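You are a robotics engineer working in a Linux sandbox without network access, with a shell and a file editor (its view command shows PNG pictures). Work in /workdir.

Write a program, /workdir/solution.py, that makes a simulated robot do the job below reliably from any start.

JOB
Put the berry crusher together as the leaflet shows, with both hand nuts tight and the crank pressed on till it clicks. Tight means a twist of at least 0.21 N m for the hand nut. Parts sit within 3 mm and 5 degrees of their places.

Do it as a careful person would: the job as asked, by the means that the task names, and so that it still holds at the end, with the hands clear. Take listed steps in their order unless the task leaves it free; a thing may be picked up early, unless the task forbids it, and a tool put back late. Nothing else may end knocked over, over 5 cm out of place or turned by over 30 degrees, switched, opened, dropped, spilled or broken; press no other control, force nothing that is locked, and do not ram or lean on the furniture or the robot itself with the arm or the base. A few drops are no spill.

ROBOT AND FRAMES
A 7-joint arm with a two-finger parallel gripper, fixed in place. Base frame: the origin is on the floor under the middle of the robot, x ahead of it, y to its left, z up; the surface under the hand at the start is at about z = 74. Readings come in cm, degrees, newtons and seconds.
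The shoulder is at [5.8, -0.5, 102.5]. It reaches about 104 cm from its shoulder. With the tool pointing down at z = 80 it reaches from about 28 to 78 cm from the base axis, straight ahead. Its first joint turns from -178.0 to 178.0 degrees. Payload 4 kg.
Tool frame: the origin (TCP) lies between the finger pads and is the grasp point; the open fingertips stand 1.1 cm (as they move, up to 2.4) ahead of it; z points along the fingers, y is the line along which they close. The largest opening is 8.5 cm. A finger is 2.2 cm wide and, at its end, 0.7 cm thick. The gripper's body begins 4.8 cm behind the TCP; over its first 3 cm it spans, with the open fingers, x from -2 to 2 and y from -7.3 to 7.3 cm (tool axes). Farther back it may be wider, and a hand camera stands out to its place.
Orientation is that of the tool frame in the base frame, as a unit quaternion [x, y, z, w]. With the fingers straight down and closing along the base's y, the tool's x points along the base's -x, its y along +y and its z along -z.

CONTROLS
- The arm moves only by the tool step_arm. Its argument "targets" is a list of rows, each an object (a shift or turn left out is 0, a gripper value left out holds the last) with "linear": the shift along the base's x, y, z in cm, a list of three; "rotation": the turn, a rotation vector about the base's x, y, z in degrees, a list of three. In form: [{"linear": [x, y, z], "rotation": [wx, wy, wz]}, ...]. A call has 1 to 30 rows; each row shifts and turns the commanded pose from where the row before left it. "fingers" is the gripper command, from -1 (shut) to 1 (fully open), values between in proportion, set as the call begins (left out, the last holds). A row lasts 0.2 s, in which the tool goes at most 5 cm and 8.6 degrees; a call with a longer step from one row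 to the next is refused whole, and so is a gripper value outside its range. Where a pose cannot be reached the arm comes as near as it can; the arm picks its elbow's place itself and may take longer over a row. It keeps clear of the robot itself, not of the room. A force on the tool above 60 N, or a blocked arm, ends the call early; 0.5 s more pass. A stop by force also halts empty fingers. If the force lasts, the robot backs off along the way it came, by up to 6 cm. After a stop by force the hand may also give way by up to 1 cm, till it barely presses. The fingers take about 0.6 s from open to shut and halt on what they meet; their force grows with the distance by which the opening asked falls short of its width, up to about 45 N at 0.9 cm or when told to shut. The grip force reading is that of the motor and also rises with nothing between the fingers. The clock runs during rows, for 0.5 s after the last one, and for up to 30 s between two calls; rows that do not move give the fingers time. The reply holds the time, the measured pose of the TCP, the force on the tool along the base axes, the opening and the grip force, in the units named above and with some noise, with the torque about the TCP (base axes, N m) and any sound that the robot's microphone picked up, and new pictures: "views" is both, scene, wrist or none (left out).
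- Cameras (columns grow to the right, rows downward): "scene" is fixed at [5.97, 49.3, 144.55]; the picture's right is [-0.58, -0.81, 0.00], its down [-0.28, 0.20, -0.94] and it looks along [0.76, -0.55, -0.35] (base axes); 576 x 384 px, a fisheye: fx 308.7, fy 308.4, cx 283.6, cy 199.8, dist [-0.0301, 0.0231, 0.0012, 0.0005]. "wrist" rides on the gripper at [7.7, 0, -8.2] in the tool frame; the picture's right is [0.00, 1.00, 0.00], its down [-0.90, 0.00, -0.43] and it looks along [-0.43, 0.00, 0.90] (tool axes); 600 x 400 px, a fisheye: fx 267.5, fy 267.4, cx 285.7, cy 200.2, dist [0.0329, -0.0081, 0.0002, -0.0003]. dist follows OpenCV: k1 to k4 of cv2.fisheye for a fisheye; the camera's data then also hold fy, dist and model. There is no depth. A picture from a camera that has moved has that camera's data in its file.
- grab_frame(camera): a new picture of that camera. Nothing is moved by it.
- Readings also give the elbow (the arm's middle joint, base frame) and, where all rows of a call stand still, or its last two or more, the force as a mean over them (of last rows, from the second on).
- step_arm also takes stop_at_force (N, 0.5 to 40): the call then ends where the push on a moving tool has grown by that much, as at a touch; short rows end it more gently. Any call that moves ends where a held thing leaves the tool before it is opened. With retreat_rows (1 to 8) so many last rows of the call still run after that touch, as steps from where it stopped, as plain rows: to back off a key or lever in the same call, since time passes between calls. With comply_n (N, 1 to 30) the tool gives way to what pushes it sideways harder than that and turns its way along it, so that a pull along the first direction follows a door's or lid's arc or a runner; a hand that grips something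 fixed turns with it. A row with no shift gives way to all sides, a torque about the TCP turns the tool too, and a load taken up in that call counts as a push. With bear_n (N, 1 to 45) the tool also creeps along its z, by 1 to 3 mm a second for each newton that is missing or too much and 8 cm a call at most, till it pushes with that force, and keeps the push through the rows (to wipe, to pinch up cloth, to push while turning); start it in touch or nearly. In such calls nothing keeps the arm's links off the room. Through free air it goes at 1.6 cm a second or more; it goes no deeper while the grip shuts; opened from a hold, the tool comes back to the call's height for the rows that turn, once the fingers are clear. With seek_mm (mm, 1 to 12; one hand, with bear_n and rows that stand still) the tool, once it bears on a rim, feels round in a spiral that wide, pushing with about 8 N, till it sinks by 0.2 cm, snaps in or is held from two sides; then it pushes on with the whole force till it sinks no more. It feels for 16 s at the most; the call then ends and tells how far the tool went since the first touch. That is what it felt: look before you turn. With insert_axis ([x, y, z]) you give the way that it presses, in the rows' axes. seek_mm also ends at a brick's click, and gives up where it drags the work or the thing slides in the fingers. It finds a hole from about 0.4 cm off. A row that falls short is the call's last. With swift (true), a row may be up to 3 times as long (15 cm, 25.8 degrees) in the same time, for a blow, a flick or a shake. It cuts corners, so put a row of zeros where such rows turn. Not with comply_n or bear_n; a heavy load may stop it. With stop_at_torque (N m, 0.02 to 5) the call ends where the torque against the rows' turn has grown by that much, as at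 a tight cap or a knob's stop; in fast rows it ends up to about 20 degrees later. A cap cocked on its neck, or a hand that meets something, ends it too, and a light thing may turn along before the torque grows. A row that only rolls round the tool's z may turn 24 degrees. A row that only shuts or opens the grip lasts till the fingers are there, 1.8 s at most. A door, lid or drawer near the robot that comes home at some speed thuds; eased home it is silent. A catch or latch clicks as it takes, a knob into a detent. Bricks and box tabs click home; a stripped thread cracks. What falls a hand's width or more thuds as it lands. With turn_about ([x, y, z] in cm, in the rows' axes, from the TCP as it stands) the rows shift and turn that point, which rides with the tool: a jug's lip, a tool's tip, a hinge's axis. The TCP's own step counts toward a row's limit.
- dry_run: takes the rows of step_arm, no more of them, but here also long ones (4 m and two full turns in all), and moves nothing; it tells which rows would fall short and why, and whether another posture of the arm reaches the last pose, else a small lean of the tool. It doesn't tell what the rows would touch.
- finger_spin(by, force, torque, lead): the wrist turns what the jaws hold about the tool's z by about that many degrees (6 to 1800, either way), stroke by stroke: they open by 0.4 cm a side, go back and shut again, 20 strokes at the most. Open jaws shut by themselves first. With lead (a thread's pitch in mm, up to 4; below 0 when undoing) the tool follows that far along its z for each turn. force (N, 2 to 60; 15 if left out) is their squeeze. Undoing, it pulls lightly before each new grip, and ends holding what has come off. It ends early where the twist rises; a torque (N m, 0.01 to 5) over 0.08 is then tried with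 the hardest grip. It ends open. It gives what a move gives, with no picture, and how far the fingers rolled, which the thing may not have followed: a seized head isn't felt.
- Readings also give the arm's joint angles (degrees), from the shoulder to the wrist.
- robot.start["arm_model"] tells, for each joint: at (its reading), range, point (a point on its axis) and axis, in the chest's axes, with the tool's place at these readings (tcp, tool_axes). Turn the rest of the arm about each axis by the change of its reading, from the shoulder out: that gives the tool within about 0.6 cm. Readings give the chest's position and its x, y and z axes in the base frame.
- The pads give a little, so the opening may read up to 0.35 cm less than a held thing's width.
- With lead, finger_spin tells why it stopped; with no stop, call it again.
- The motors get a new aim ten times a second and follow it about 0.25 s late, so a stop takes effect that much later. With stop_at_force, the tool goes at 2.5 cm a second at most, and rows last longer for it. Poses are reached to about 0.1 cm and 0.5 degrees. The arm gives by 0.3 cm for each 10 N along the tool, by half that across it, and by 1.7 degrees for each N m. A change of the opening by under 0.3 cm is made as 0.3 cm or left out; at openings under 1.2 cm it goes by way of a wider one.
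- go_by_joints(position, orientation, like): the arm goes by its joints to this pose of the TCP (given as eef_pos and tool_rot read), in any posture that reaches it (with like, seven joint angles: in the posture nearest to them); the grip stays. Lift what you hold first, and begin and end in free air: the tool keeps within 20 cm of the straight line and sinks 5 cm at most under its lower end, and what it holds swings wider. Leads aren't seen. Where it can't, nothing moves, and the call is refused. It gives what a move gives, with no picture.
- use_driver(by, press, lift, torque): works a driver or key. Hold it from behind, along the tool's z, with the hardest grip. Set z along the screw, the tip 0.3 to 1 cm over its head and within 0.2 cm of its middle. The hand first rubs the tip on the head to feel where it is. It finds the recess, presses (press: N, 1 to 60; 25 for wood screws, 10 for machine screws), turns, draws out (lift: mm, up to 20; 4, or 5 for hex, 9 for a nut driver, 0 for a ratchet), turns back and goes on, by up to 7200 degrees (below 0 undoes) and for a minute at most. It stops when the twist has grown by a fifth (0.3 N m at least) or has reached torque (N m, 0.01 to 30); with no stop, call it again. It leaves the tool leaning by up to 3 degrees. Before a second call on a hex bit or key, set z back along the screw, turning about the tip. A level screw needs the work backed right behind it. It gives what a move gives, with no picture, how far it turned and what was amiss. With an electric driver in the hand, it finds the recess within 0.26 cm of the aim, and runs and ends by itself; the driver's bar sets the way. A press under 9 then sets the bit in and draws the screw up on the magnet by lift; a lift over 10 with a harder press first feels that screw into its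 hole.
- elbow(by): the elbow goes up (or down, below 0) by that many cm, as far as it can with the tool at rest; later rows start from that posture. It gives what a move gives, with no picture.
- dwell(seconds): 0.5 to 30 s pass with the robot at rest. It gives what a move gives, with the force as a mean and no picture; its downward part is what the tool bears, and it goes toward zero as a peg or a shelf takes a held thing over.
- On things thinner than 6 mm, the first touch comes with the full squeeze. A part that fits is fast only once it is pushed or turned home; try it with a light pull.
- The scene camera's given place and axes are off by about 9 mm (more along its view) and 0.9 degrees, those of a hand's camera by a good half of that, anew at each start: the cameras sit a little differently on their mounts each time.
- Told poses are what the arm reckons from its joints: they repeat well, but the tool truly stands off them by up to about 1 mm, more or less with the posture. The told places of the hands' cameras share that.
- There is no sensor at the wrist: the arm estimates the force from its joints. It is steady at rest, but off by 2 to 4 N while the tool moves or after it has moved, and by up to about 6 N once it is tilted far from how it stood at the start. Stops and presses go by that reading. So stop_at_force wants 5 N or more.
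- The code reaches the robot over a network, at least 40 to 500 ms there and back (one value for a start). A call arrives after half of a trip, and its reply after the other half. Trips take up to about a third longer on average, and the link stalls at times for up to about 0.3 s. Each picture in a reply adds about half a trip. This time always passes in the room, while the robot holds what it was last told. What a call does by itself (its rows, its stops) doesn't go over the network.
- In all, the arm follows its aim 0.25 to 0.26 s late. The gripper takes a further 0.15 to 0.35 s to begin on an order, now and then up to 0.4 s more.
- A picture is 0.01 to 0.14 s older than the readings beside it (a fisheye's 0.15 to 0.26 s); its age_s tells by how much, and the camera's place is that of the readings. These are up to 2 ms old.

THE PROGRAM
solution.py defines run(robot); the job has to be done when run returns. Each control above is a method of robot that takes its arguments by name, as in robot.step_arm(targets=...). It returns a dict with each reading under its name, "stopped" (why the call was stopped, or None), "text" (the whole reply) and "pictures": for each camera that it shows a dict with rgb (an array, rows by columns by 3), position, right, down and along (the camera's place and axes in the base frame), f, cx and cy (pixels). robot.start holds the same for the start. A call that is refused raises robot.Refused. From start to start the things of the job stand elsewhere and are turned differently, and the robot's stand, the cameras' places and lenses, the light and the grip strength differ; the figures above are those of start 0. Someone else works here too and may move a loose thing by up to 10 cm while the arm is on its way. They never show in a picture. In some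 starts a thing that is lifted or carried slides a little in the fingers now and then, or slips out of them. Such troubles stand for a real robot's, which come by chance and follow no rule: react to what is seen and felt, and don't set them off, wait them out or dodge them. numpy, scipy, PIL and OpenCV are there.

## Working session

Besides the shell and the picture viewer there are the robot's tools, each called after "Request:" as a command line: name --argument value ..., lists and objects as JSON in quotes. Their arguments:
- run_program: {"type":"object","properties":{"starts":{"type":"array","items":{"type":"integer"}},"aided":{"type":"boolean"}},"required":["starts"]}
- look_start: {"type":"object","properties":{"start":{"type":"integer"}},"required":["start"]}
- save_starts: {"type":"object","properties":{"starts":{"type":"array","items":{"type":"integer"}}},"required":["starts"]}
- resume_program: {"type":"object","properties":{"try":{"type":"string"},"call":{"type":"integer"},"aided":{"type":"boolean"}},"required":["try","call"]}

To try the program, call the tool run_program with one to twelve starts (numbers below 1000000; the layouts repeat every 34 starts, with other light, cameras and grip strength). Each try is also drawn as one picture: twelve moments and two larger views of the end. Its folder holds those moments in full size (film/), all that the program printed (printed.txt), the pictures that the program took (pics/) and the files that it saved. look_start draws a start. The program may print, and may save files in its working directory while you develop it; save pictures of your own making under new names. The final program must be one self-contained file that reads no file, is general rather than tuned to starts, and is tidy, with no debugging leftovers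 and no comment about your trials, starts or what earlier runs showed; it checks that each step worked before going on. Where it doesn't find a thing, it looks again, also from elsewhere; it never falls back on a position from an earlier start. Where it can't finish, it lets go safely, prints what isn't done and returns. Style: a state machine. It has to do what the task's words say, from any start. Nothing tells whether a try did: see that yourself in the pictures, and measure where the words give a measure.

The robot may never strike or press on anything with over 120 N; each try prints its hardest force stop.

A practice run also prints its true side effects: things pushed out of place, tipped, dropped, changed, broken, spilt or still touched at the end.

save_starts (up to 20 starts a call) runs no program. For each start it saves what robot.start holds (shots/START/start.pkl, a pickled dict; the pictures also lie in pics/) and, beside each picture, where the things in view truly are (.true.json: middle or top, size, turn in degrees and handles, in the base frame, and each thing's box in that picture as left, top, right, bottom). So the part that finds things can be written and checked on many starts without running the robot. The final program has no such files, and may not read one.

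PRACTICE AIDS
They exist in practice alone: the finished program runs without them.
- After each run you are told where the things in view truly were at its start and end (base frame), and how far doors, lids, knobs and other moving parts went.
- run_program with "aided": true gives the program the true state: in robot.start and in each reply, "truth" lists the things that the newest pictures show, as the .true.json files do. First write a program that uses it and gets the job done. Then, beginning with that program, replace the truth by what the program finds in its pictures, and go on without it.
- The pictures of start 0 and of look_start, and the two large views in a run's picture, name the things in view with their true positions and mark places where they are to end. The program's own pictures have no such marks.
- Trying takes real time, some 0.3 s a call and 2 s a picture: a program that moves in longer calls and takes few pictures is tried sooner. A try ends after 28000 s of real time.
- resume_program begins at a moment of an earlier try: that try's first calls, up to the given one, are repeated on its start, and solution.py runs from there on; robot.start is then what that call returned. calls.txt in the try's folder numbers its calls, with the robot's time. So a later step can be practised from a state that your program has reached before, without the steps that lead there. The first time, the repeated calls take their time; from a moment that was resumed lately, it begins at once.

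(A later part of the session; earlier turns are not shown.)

View /tmp/a.png

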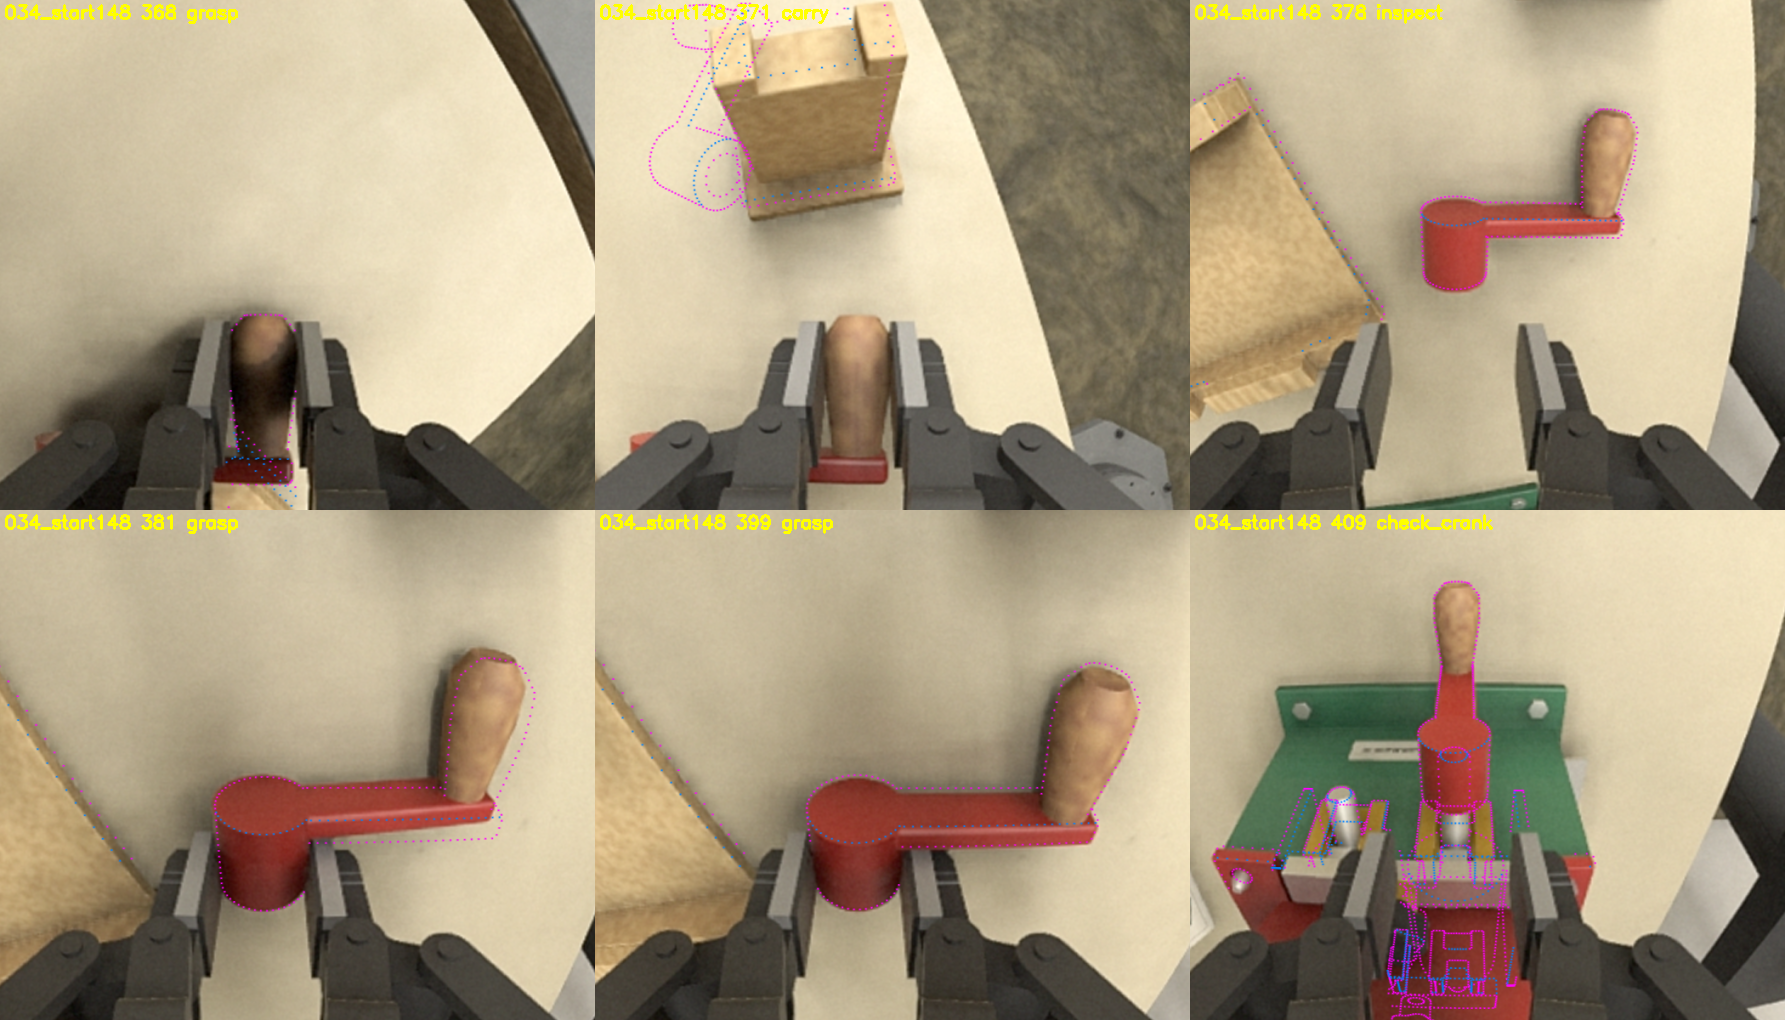

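```bash
cd /workdir && grep -n "SIDES" src/*.py && wc -l src/*.py
```

```text
src/e_scene.py:7:SIDES = {'bearing': ((Z, 0), (X, 1), (Y, 1), (-Z, 2)), 'keeper': ((Z, 0), (Y, 1), (X, 2), (-Z, 2)),
src/e_scene.py:31:        self.sides = [Stance(lying(model, up), turns) for up, turns in SIDES.get(name, [(Z, 0)])]
   210 src/a_geometry.py
   152 src/b_models.py
   356 src/c_vision.py
   220 src/d_arm.py
   333 src/e_scene.py
   266 src/f_plan.py
   538 src/g_task.py
  2075 total
```

```bash
cd /workdir && cat src/g_task.py
```

```text
# --------------------------------------------------------- the state machine

class GiveUp(Exception):
    """The job can't be finished."""


class Assembly:
    """Each state is a method that gives the next state."""
    TRAVEL, NUT_TORQUE = 22.0, 0.35
    TURNS = (-55, 0, 55)
    CALIBRATION_VIEWS = ((-100, 10), (-40, -15), (15, 8), (100, 10), (60, -20))
    SURVEY_VIEWS = ((6, -14), (4, -38), (-16, -40), (-18, 0), (-16, 30), (4, 34), (6, 12))

    def __init__(self, robot):
        self.arm = Arm(robot)
        self.kinematics, self.rig = self.arm.kinematics, self.arm.rig
        self.scene = Scene(self.kinematics.shoulder)
        self.planner = Planner(self.kinematics, self.scene)
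        self.views = [View(self.rig, robot.start['pictures']['wrist'], self.arm.width)]
        self.to_do = list(STEPS)
        self.plan = self.lost = self.trouble = None
        self.in_hand = self.frame_here = self.cradle_was = None
        self.felt_home, self.nut_turns, self.tries = False, 0, collections.Counter()

    def run(self):
        state = self.find_frame
        while state:
            try:
                state = state()
            except Dropped:
                state = self.dropped
            except (Blocked, self.arm.robot.Refused):
                state = self.back_off
            except GiveUp as why:
                state = self.finish if self.trouble or not self.arm.held_width else self.set_aside
                self.trouble = self.trouble or str(why)

    # ---- helpers

    @property
    def step(self):
        return self.to_do[0]

    @property
    def thing(self):
        return self.plan.thing

    @property
    def table_z(self):
        return self.rig.table_z

    def count(self, what, limit):
        """Count an attempt at something within the present step."""
        self.tries[len(self.to_do), what] += 1
        if self.tries[len(self.to_do), what] > limit:
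            raise GiveUp(f'{what} did not work in {limit} tries')
        return self.tries[len(self.to_do), what]

    def strictness(self, at_first):
        """How good a fit is asked for: less, when new searches keep ending in the same doubt."""
        return max(at_first - 0.06 * max(0, self.tries[len(self.to_do), 'keeping a part in sight'] - 1), at_first - 0.2)

    def is_entered(self, T):
        """Whether a part at this pose stands in the mouth of the present step's place, or deeper."""
        return T is not None and apart(T, self.scene.frame.pose @ self.step.place)[0] < self.step.entry + 1

    def travel(self, T, height=None, **options):
        """Go to a pose over the top of everything, and take a picture there."""
        fitted_top = max([apply(t.pose, t.model.vertices)[:, 2].max() for t in self.scene.things if t.fitted] + [0])
        height = max(self.table_z + self.TRAVEL, fitted_top + 8.5) if height is None else height
        return self.arm.travel(T, height, look=True, **options)

    def aimed_at(self, point, heading, pitch, distance):
        """The tool's pose at which the camera looks at a point from that far."""
        turned = pointing_down((0, 0, 0), heading, pitch)
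        camera = turned @ self.rig.camera
        return self.kinematics.eased(pose(point - camera[:3, 2] * distance - camera[:3, 3], turned[:3, :3]))

    def overhead(self, azimuth, radius):
        """An easy pose high over the table."""
        position = self.kinematics.shoulder + rot(Z * azimuth) @ X * np.clip(radius, 38, 52)
        return pointing_down([*position[:2], self.table_z + 32], azimuth, -12)

    def look_over(self, point, heading, height=31.0):
        """A picture from high above a point, or from as near to that as the arm comes."""
        radius = np.clip(self.kinematics.radius(point), 34, 62)
        position = self.kinematics.shoulder + rot(Z * self.kinematics.azimuth(point)) @ X * radius
        T = pointing_down([*position[:2], self.table_z + height], heading, -14)
        return self.travel(self.kinematics.eased(T))

    def aside(self, tool, thing):
        """Between the fingers a board is seen edge-on, so it is looked at from a little toward the frame's middle."""
        across = unit(tool[:3, 1] * [1, 1, 0])
        side = np.sign(across @ (self.scene.frame.pose - tool)[:3, 3]) * (thing.name == 'board')
        return self.kinematics.eased(backed(tool, -side * across, 5.5))

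    def green_spot(self, view):
        patches = [p for p, _ in colour_patches(view, 'green', self.table_z + 6, 20)
                   if 25 < self.kinematics.radius(p) < 85]
        if not patches:
            return None
        points = view.on_level(np.argwhere(view.colours['green'] > 50)[:, ::-1], self.table_z + 6)
        points = points[np.linalg.norm(points - patches[0], axis=1) < 22]
        return np.r_[np.percentile(points, [3, 97], axis=0).mean(axis=0)[:2], self.table_z]

    # ---- getting to know the table

    def find_frame(self):
        attempt = self.count('finding the frame', 7)
        spot = self.green_spot(self.views[-1])
        if spot is None:
            spot = self.kinematics.shoulder + rot(Z * 40 * (attempt // 2) * (-1) ** attempt) @ X * 52
        azimuth = self.kinematics.azimuth(spot)
        self.arm.go_by_joints(self.overhead(azimuth, self.kinematics.radius(spot) - 6))
        view = self.arm.look()
        self.views.append(view)
        spot = self.green_spot(view)
        if spot is None:
            return self.find_frame
        self.rig.table_colour = view.table
        find_pads(self.views)
        frame = self.scene.frame
        starts = [pose(spot, azimuth + yaw) for yaw in range(-60, 61, 3)]
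        T = search([view], frame.model, starts, level_grid(4, 0.4))[0][1]
        T = refine([view], frame.model, T, (2, 2, 1, 0.1, 0.1, 10), reaches=(6, 5, 4, 3, 2))
        if agreement([view], frame.model, T)[0] < 0.65:
            return self.find_frame
        frame.pose, self.views = T, [view]
        return self.calibrate_camera

    def calibrate_camera(self):
        frame = self.scene.frame
        for heading, pitch in self.CALIBRATION_VIEWS:
            T = self.aimed_at(apply(frame.pose, (0, 0, 11.5)), yaw_of(frame.pose) + heading, pitch, 22.5)
            self.views.append(self.travel(T, height=0))
        frame.pose = calibrate(self.views, frame.model, frame.pose)
        self.rig.table_z = frame.pose[2, 3]
        return self.survey if agreement(self.views, frame.model, frame.pose)[0] > 0.65 else self.find_frame

    def sweep(self, turn):
        """Pictures of the whole table."""
        frame = self.scene.frame.pose
        return [self.look_over(apply(frame, (x, y, 0)), yaw_of(frame) + turn) for x, y in self.SURVEY_VIEWS]

    def survey(self):
        """Find everything on the table; while something is missing, look again with the hand turned."""
        scene, attempt = self.scene, self.count('surveying the table', 6)
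        self.views += self.sweep(self.TURNS[attempt % 3])
        scene.take_stock(self.views)
        if scene.missing() and attempt < 3:
            return self.survey
        self.views.clear()
        return self.choose

    def look_for(self):
        """Search for a lost thing round where it was last seen, then all over the table."""
        thing, scene = self.lost, self.scene
        attempt = self.count(f'finding the {thing.name}', 20)
        near, turn = thing.last_seen if attempt % 4 else None, self.TURNS[attempt % 3]
        if near is None:
            views = self.sweep(turn)
        else:
            views = [self.look_over(near, self.kinematics.azimuth(near) + turn + side, self.TRAVEL + 3)
                     for side in (-60, 60)]
        if thing.home and scene.find_at_home(views, thing, near):
            return self.examine if thing.name == 'crank' else self.choose
        if not scene.find(views, thing, near, fallen=True):
            return self.look_for
        return self.examine

    def close_look(self, thing, turn):
        """A free pose from which the camera sees a part from near and from that side; or None."""
        poses = (self.aimed_at(thing.middle, self.kinematics.azimuth(thing.middle) + turn, 8, distance)
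                 for distance in (17, 19, 22, 26, 30) if distance > 2.2 * thing.model.radius)
        return next((T for T in poses if self.planner.can_visit(T, self.arm.width)), None)

    def examine(self):
        """Look at a found part from near and from three open sides, to tell how it lies."""
        thing = self.lost
        poses = {turn: T for turn in range(-140, 141, 20) if (T := self.close_look(thing, turn)) is not None}
        sight = {turn: self.scene.in_sight((T @ self.rig.camera)[:3, 3], thing) for turn, T in poses.items()}
        turns = max(itertools.combinations(poses, 3), default=tuple(poses),
                    key=lambda c: sum(sight[turn] - abs(turn) / 2000 for turn in c) + min(*np.diff(c), 100) / 120)
        views = [self.travel(poses[turn]) for turn in turns]
        return self.choose if not views or self.scene.settle(views, thing) else self.look_for

    # ---- taking a part

    def choose(self):
        if self.trouble or not self.to_do:
            return self.finish if self.trouble else self.put_cradle_back
        if self.count(f'fitting the {self.step.name}', 24) < 5 \
                and self.planner.is_in_the_way(self.scene.cradle, self.step):
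            return self.clear_way
        loose = [t for t in self.scene.named(self.step.name) if not t.fitted]
        loose = [t for t in loose if self.is_entered(t.pose)] or loose
        plans = [self.planner.plan(t, self.step) for t in loose if t.pose is not None]
        self.plan = min(plans, key=lambda p: p[0], default=(0, None))[1]
        if self.plan:
            return self.inspect
        attempt = self.count(f'finding a grasp of the {self.step.name}', 9)
        thing = min(loose, key=lambda t: t.pose is not None)
        if thing.pose is not None and attempt % 2 == 0:
            self.plan = self.planner.clearing(thing)
        return self.inspect if self.plan else self.lose(thing)

    def clear_way(self):
        """Slide the empty cradle aside, where the crank's handle would meet it."""
        cradle, place = self.scene.cradle, self.scene.frame.pose @ self.step.place
        self.cradle_was = cradle.pose if self.cradle_was is None else self.cradle_was
        self.plan = self.planner.sliding(cradle, cradle.pose, Body(self.scene.named(self.step.name)[0].model, place))
        return self.inspect if self.plan else self.choose

    def put_cradle_back(self):
        """If the cradle was slid far, slide it back as far as the crank allows."""
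        cradle = self.scene.cradle
        if self.cradle_was is None or apart(cradle.pose, self.cradle_was)[0] < 4:
            return self.finish
        self.count('sliding the cradle back', 2)
        self.plan = self.planner.sliding(cradle, self.cradle_was)
        return self.inspect if self.plan else self.finish

    def lose(self, thing):
        self.count('keeping a part in sight', 14)
        if self.felt_home:
            return self.check_crank
        self.scene.forget(thing)
        self.lost = thing
        return self.look_for

    def inspect(self):
        """Look at the part from above and from near, since it or a neighbour may have been moved."""
        arm, scene, thing, seen = self.arm, self.scene, self.thing, False
        for from_above in (True, False):
            pick, before = self.plan.pick, thing.pose
            near = backed(pick, pick[:3, 2], 6)
            if from_above:
                above = pose([*near[:2, 3], max(near[2, 3], self.table_z + self.TRAVEL)], near[:3, :3])
                above = self.kinematics.eased(above)
                view = self.travel(self.aside(above, thing), opening=self.plan.grip.opening)
                moved = [t for t in scene.loose() if t is not thing and scene.seems_gone(view, t)
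                         and np.linalg.norm(t.middle - thing.middle) < t.model.radius + 18]
                for other in moved:
                    scene.find_again([view], other, other.middle)
                if moved and not self.planner.can_pick(thing, self.plan.grip, pick):
                    return self.choose
            else:
                view = arm.move(above, near, look=True)
            seen = scene.confirm([view], thing, self.strictness(0.56 if seen else 0.68), just_seen=seen)
            if not seen and (scene.seems_gone(view, thing) if from_above
                             else scene.in_sight(view.camera[:3, 3], thing) > 0.3):
                return self.lose(thing)
            self.plan = self.plan._replace(pick=thing.pose @ inv(before) @ pick)
        return self.grasp

    def grasp(self):
        arm, plan, thing = self.arm, self.plan, self.thing
        arm.move(backed(plan.pick, plan.pick[:3, 2], 3.5), pace=1.0)
        arm.follow([plan.pick], pace=0.5, stop_at_force=10)
        if apart(arm.tool, plan.pick)[0] > 0.3:
            return self.withdraw
        view = arm.look(opening=0)
        if not -0.45 < arm.width - plan.grip.width < (0.25 if plan.final else 0.7):
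            return self.withdraw
        T = view.tool @ plan.in_hand
        T[2, 3] = thing.pose[2, 3]
        others = self.scene.others(thing)
        T = refine([view], thing.model, T, (0.15, 0.15, 0.005, 0.15, 0.15, 0.3), others)
        enough = self.strictness(0.48 if thing.model.radius > 5.5 else 0.6)
        if plan.final and agreement([view], thing.model, T, others)[0] < enough:
            return self.withdraw
        way_in = -Z if thing.holder else arm.aim[:3, 2]
        self.in_hand, arm.held_width, thing.holder = inv(view.tool) @ T, arm.width, None
        if thing is self.scene.cradle or self.felt_home:
            return self.shift
        if plan.final and self.is_entered(thing.pose):
            return self.insert
        arm.move(backed(arm.aim, way_in, 4), pace=1.0)
        return self.carry

    def shift(self):
        """Move a thing without lifting it: the cradle over the table, or the crank round its shaft."""
        self.arm.move(self.plan.goal @ inv(self.thing.pose) @ self.arm.aim, pace=0.3)
        return self.release

    def withdraw(self):
        """The grasp went wrong: leave the part and look for it anew."""
        self.arm.open(self.plan.grip.opening)
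        self.arm.move(backed(self.arm.tool, self.arm.tool[:3, 2], 6), pace=1.3)
        return self.lose(self.thing)

    def measure_hold(self, view):
        """Follow a slide of the part: between the pads it most likely sinks, but may shift and turn in their plane."""
        model, held, across = self.thing.model, view.tool @ self.in_hand, view.tool[:3, 1]
        down = unit(across * across[2] - Z)
        axes = np.array([np.cross(across, down), across, down]).T

        def fit(T, spread, doubt):
            T = refine([view], model, T, spread, axes=axes)
            return agreement([view], model, T)[0] - doubt, T

        sinking, sliding = (0.01, 0.01, 0.3, 0.1, 0.1, 0.1), (0.3, 0.02, 0.3, 0.2, 5, 0.2)
        options = [(agreement([view], model, held)[0], held), fit(held, sliding, 0.18)]
        options += [fit(backed(held, down, -sunk), sinking, 0.08) for sunk in (0, 0.3, 0.6, 0.9)]
        if best_of(options)[0] < 0.62:
            starts = [view.tool @ pose(turn=rot(Y * angle)) @ self.in_hand for angle in range(-45, 46, 3)]
            shifts = level_grid(2.0, 0.1)[:, [0, 2, 1]] @ axes.T
            options += [fit(T, sliding, 0.25) for _, T in search([view], model, starts, shifts)[:4]]
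        self.in_hand = inv(view.tool) @ best_of(options)[1]

    def dropped(self):
        self.thing.pose = self.arm.tool @ self.in_hand
        if self.plan.final and self.is_entered(self.thing.pose):
            return self.release
        self.arm.open(FULL_OPENING / 2)
        return self.finish if self.trouble else self.lose(self.thing)

    def back_off(self):
        """A move went wrong: rise, and take up the step anew. A part that sticks in its place is let go."""
        arm, kinematics = self.arm, self.kinematics
        self.count('moving freely', 5)
        stuck = arm.follow([backed(arm.tool, -Z, 4)], pace=1.0, stop_at_force=25)
        if stuck and arm.held_width and self.is_entered(arm.tool @ self.in_hand):
            return self.release
        arm.follow([kinematics.eased(backed(arm.tool, -Z, 4))], pace=1.0, stop_at_force=25)
        if arm.is_cramped:
            arm.go_by_joints(self.overhead(kinematics.azimuth(arm.tool[:3, 3]), kinematics.radius(arm.tool[:3, 3])))
        if arm.held_width:
            return self.carry
        return self.find_frame if self.scene.cells is None else self.choose

    # ---- fitting it

    @property
    def way(self):
        return self.scene.frame.pose[:3, :3] @ self.step.way if self.plan.final else -Z

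    def tool_at(self, distance):
        """The tool's pose at which the part is that far before its place."""
        goal = self.frame_here @ inv(self.scene.frame.pose) @ self.plan.goal
        return backed(goal @ inv(self.in_hand), self.way, distance)

    def left_to_go(self):
        return (self.tool_at(0) - self.arm.tool)[:3, 3] @ self.way

    def tool_at_mouth(self):
        return self.tool_at(self.step.entry + 0.45 if self.plan.final else 1.2)

    def tool_hovering(self):
        return backed(self.tool_at_mouth(), -Z, 1.3 if self.way[2] < -0.5 else 3.0)

    def carry(self):
        self.frame_here = self.scene.frame.pose
        self.travel(self.tool_hovering())
        return self.align

    def align(self):
        """Measure the part in the hand and the frame under it, and bring the part to the mouth of its place."""
        frame, view, before = self.scene.frame, self.arm.view, self.in_hand
        self.measure_hold(view)
        slid = apart(before, self.in_hand)
        if slid[1] > 4 and not self.plan.final:
            return self.set_aside
        if not self.plan.final:
            self.arm.move(self.tool_at_mouth(), pace=0.6)
            return self.set_down
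        if (slid > (0.2, 2)).any() \
                and not self.planner.can_fit(self.thing, self.step, self.plan.grip, self.in_hand, self.plan.goal):
            return self.set_aside
        if (slid > (0.5, 4)).any():
            self.count('holding the part still', 8)
            self.arm.move(self.tool_hovering(), pace=0.6, look=True)
            return self.align
        others = [(t.model, t.pose) for t in self.scene.things if t.fitted]
        self.frame_here = refine([view], frame.model, frame.pose, (0.1, 0.1, 0.03, 0.001, 0.001, 0.2),
                                 others + [(self.thing.model, view.tool @ self.in_hand)])
        self.arm.move(self.tool_at_mouth(), pace=0.6)
        return self.insert

    def insert(self):
        """Push the part in: a nut as far as its thread, the crank as far as its catch."""
        arm, step = self.arm, self.step
        goal, enough, slack, force = {'nut': (0.3, 0.95, 0, 6), 'crank': (0.5, 1.2, 0, 16)}.get(
            step.name, (step.short or -0.35, step.short + 0.2, 0.4, 16))
        for attempt, pace in enumerate((0.3 if slack else 0.15, 0.12, 0.15)):
            if attempt == 2:
                arm.feel_in(self.way)
            arm.follow([backed(arm.aim, self.way, goal - self.left_to_go()) if attempt == 2 else self.tool_at(goal)],
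                       pace=pace, stop_at_force=force)
            if attempt == 2 and apart(arm.tool, self.tool_at(0))[1] > 5:
                break
            if self.left_to_go() < enough + slack * (attempt > 0):
                return {'nut': self.tighten, 'crank': self.press}.get(step.name, self.release)
        return self.unjam

    def unjam(self):
        """Draw the part back to measure anew; every other time, grasp it anew too."""
        out = backed(self.arm.tool, self.way, self.step.entry + 0.45 - self.left_to_go())
        self.arm.move(out, self.tool_hovering(), pace=0.6, look=True)
        return self.align if self.count(f'getting the {self.step.name} in', 6) % 2 else self.set_aside

    def set_aside(self):
        """Carry the part to a free spot; one from a holder goes back there if it still lies well in the hand."""
        thing, plan = self.thing, self.plan
        self.count(f'setting the {thing.name} down', 8)
        back = thing.home and plan.final and apart(plan.in_hand, self.in_hand)[1] < 10
        spot = None if back else self.planner.resting_place(thing, plan.grip, self.in_hand, self.step)
        self.plan = plan._replace(goal=thing.pose if spot is None else spot, final=False)
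        return self.carry

    def set_down(self):
        self.arm.follow([self.tool_at(-0.3)], pace=0.2, stop_at_force=7)
        return self.release

    def tighten(self):
        """Spin the nut down its stud until the twist has risen."""
        arm = self.arm
        self.count('tightening the nut', 12)
        arm.held_width = None
        reply = arm.call('finger_spin', by=720, force=15, torque=self.NUT_TORQUE, lead=10 * THREAD_PITCH)
        self.nut_turns += reply['fingers rolled'] / 360
        if arm.width < self.plan.grip.width:
            return self.release
        if 'torque asked' in (reply['stopped'] or ''):
            self.felt_home = self.nut_turns > THREAD_TURNS - 2 or self.left_to_go() < 0.4
            return self.release if self.felt_home else self.unscrew
        left = min(self.left_to_go(), (THREAD_TURNS - self.nut_turns) * THREAD_PITCH)
        stud = (self.frame_here @ self.step.place)[:2, 3]
        arm.move(pose([*stud, self.tool_at(max(left, 0))[2, 3]], arm.aim[:3, :3]), pace=0.2)
        return self.tighten

    def unscrew(self):
        """The nut has bound before its seat: take it off again."""
        arm = self.arm
        self.count('unscrewing the nut', 6)
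        arm.call('finger_spin', by=-720, force=30, lead=-10 * THREAD_PITCH)
        if arm.width > self.plan.grip.width + 0.3:
            return self.unscrew
        arm.look(opening=0)
        arm.held_width, self.nut_turns = self.plan.grip.width, 0
        arm.move(backed(arm.tool, -Z, 3), pace=0.5)
        return self.set_aside

    def press(self):
        """Press the crank on until it clicks."""
        arm = self.arm
        arm.heard, start = '', backed(arm.aim, self.way, -self.left_to_go())
        for overshoot in (1.2, 2.2, 3.2):
            arm.follow([backed(start, self.way, -overshoot)], pace=0.15, stop_at_force=40)
            self.felt_home = 'snap' in arm.heard or 'click' in arm.heard
            if self.felt_home:
                arm.move(arm.tool, pace=0.4)
                return self.release
        return self.unjam

    def release(self):
        arm = self.arm
        self.thing.pose = self.plan.goal
        arm.open(min(FULL_OPENING, max(arm.width, self.plan.grip.width + Planner.RELEASE)))
        arm.move(backed(arm.tool, arm.tool[:3, 2], 5), pace=1.3, look=True)
        if self.plan.final and self.thing.name == 'board':
            self.travel(self.aside(backed(arm.tool, -Z, 3), self.thing), height=0)
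        if self.thing.name == 'crank' and self.felt_home:
            return self.check_crank
        return self.verify if self.plan.final else self.choose

    def seat_fits(self, view):
        """The part as fitted in its place, and at the likeliest spot short of it: two (quality, pose) pairs."""
        thing, fits = self.thing, []
        others = self.scene.others(thing, near=thing.middle, within=5)
        turns = range(-36, 36, 9) if thing.name == 'nut' else [0]
        for proud in np.r_[0, np.arange(0.6, self.step.entry + 0.5, 0.3)]:
            starts = [backed(self.plan.goal @ pose(turn=turn), self.way, proud) for turn in turns]
            T = search([view], thing.model, starts, level_grid(0.1, 0.05), others)[0][1]
            T = refine([view], thing.model, T, (0.05, 0.05, 0.02, 0.5, 0.5, 2), others)
            fits.append((quality([view], thing.model, T, others), T))
        return fits[0], best_of(fits[1:])

    def verify(self):
        """See that the part sits in its place. If it stands proud it is pushed again, if it is gone it is sought."""
        thing, view = self.thing, self.arm.view
        felt_right, self.felt_home = self.felt_home or thing.name not in ('nut', 'crank'), False
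        for turn in (None, -50, 50):
            if turn:
                view = self.look_over(thing.middle, self.kinematics.azimuth(thing.middle) + turn, self.TRAVEL + 3)
            seated, proud = self.seat_fits(view)
            if felt_right and seated[0] > max(0.55, proud[0] - 0.08):
                return self.tick_off
        fit, thing.pose = best_of([seated, proud])
        if fit < FAIR_FIT:
            return self.lose(thing)
        self.count(f'pushing the {thing.name} home', 3)
        self.plan = self.plan._replace(pick=thing.pose @ inv(self.plan.in_hand))
        return self.inspect

    def check_crank(self):
        """See how the crank has come to rest on its shaft; if its arm doesn't hang down, it is to be turned."""
        crank, place = self.thing, self.scene.frame.pose @ self.step.place
        others = self.scene.others(crank, near=crank.middle, within=5)
        starts = [place @ pose(turn=rot(Y * swing)) for swing in range(-120, 121, 3)]
        for _ in range(10):
            view, before = self.arm.look(), crank.pose
            T = search([view], crank.model, starts, level_grid(0.3, 0.1), others)[0][1]
            crank.pose = refine([view], crank.model, T, (0.05, 0.2, 0.02, 0.2, 5, 0.2), others, axes=place[:3, :3])
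            if apart(before, crank.pose)[1] < 1.5:
                break
        swing = rotvec(inv(place) @ crank.pose)[1]
        if abs(swing) < 3:
            return self.tick_off
        self.count('turning the crank down', 6)
        goals = (crank.pose @ pose(turn=rot(-Y * np.clip(swing, -most, most))) for most in (45, 20))
        self.plan = next(filter(None, (self.planner.shifting(crank, goal) for goal in goals)), None)
        if not self.plan:
            raise GiveUp('the crank is on, but there is no room to turn its arm down')
        return self.inspect

    def tick_off(self):
        self.thing.fitted, self.felt_home, self.nut_turns = True, False, 0
        self.to_do.pop(0)
        return self.choose

    def finish(self):
        """Let go, with whatever is still held lowered until it touches, and take the hand clear."""
        with contextlib.suppress(Blocked, Dropped, self.arm.robot.Refused):
            if self.arm.held_width:
                self.arm.follow([backed(self.arm.tool, Z, self.arm.tool[2, 3] - self.table_z)], 0.5, stop_at_force=7)
            self.arm.open(max(self.arm.width, min(FULL_OPENING, self.arm.width + 1)))
            clear = self.arm.tool
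            clear[2, 3] = max(clear[2, 3], self.table_z + 32)
            self.arm.travel(self.kinematics.eased(clear), 0)
        if self.to_do:
            print(f'Stopped: {self.trouble}. Not fitted:', ', '.join(step.name for step in self.to_do))
        else:
            print('The berry crusher is put together.')


def run(robot):
    Assembly(robot).run()
```

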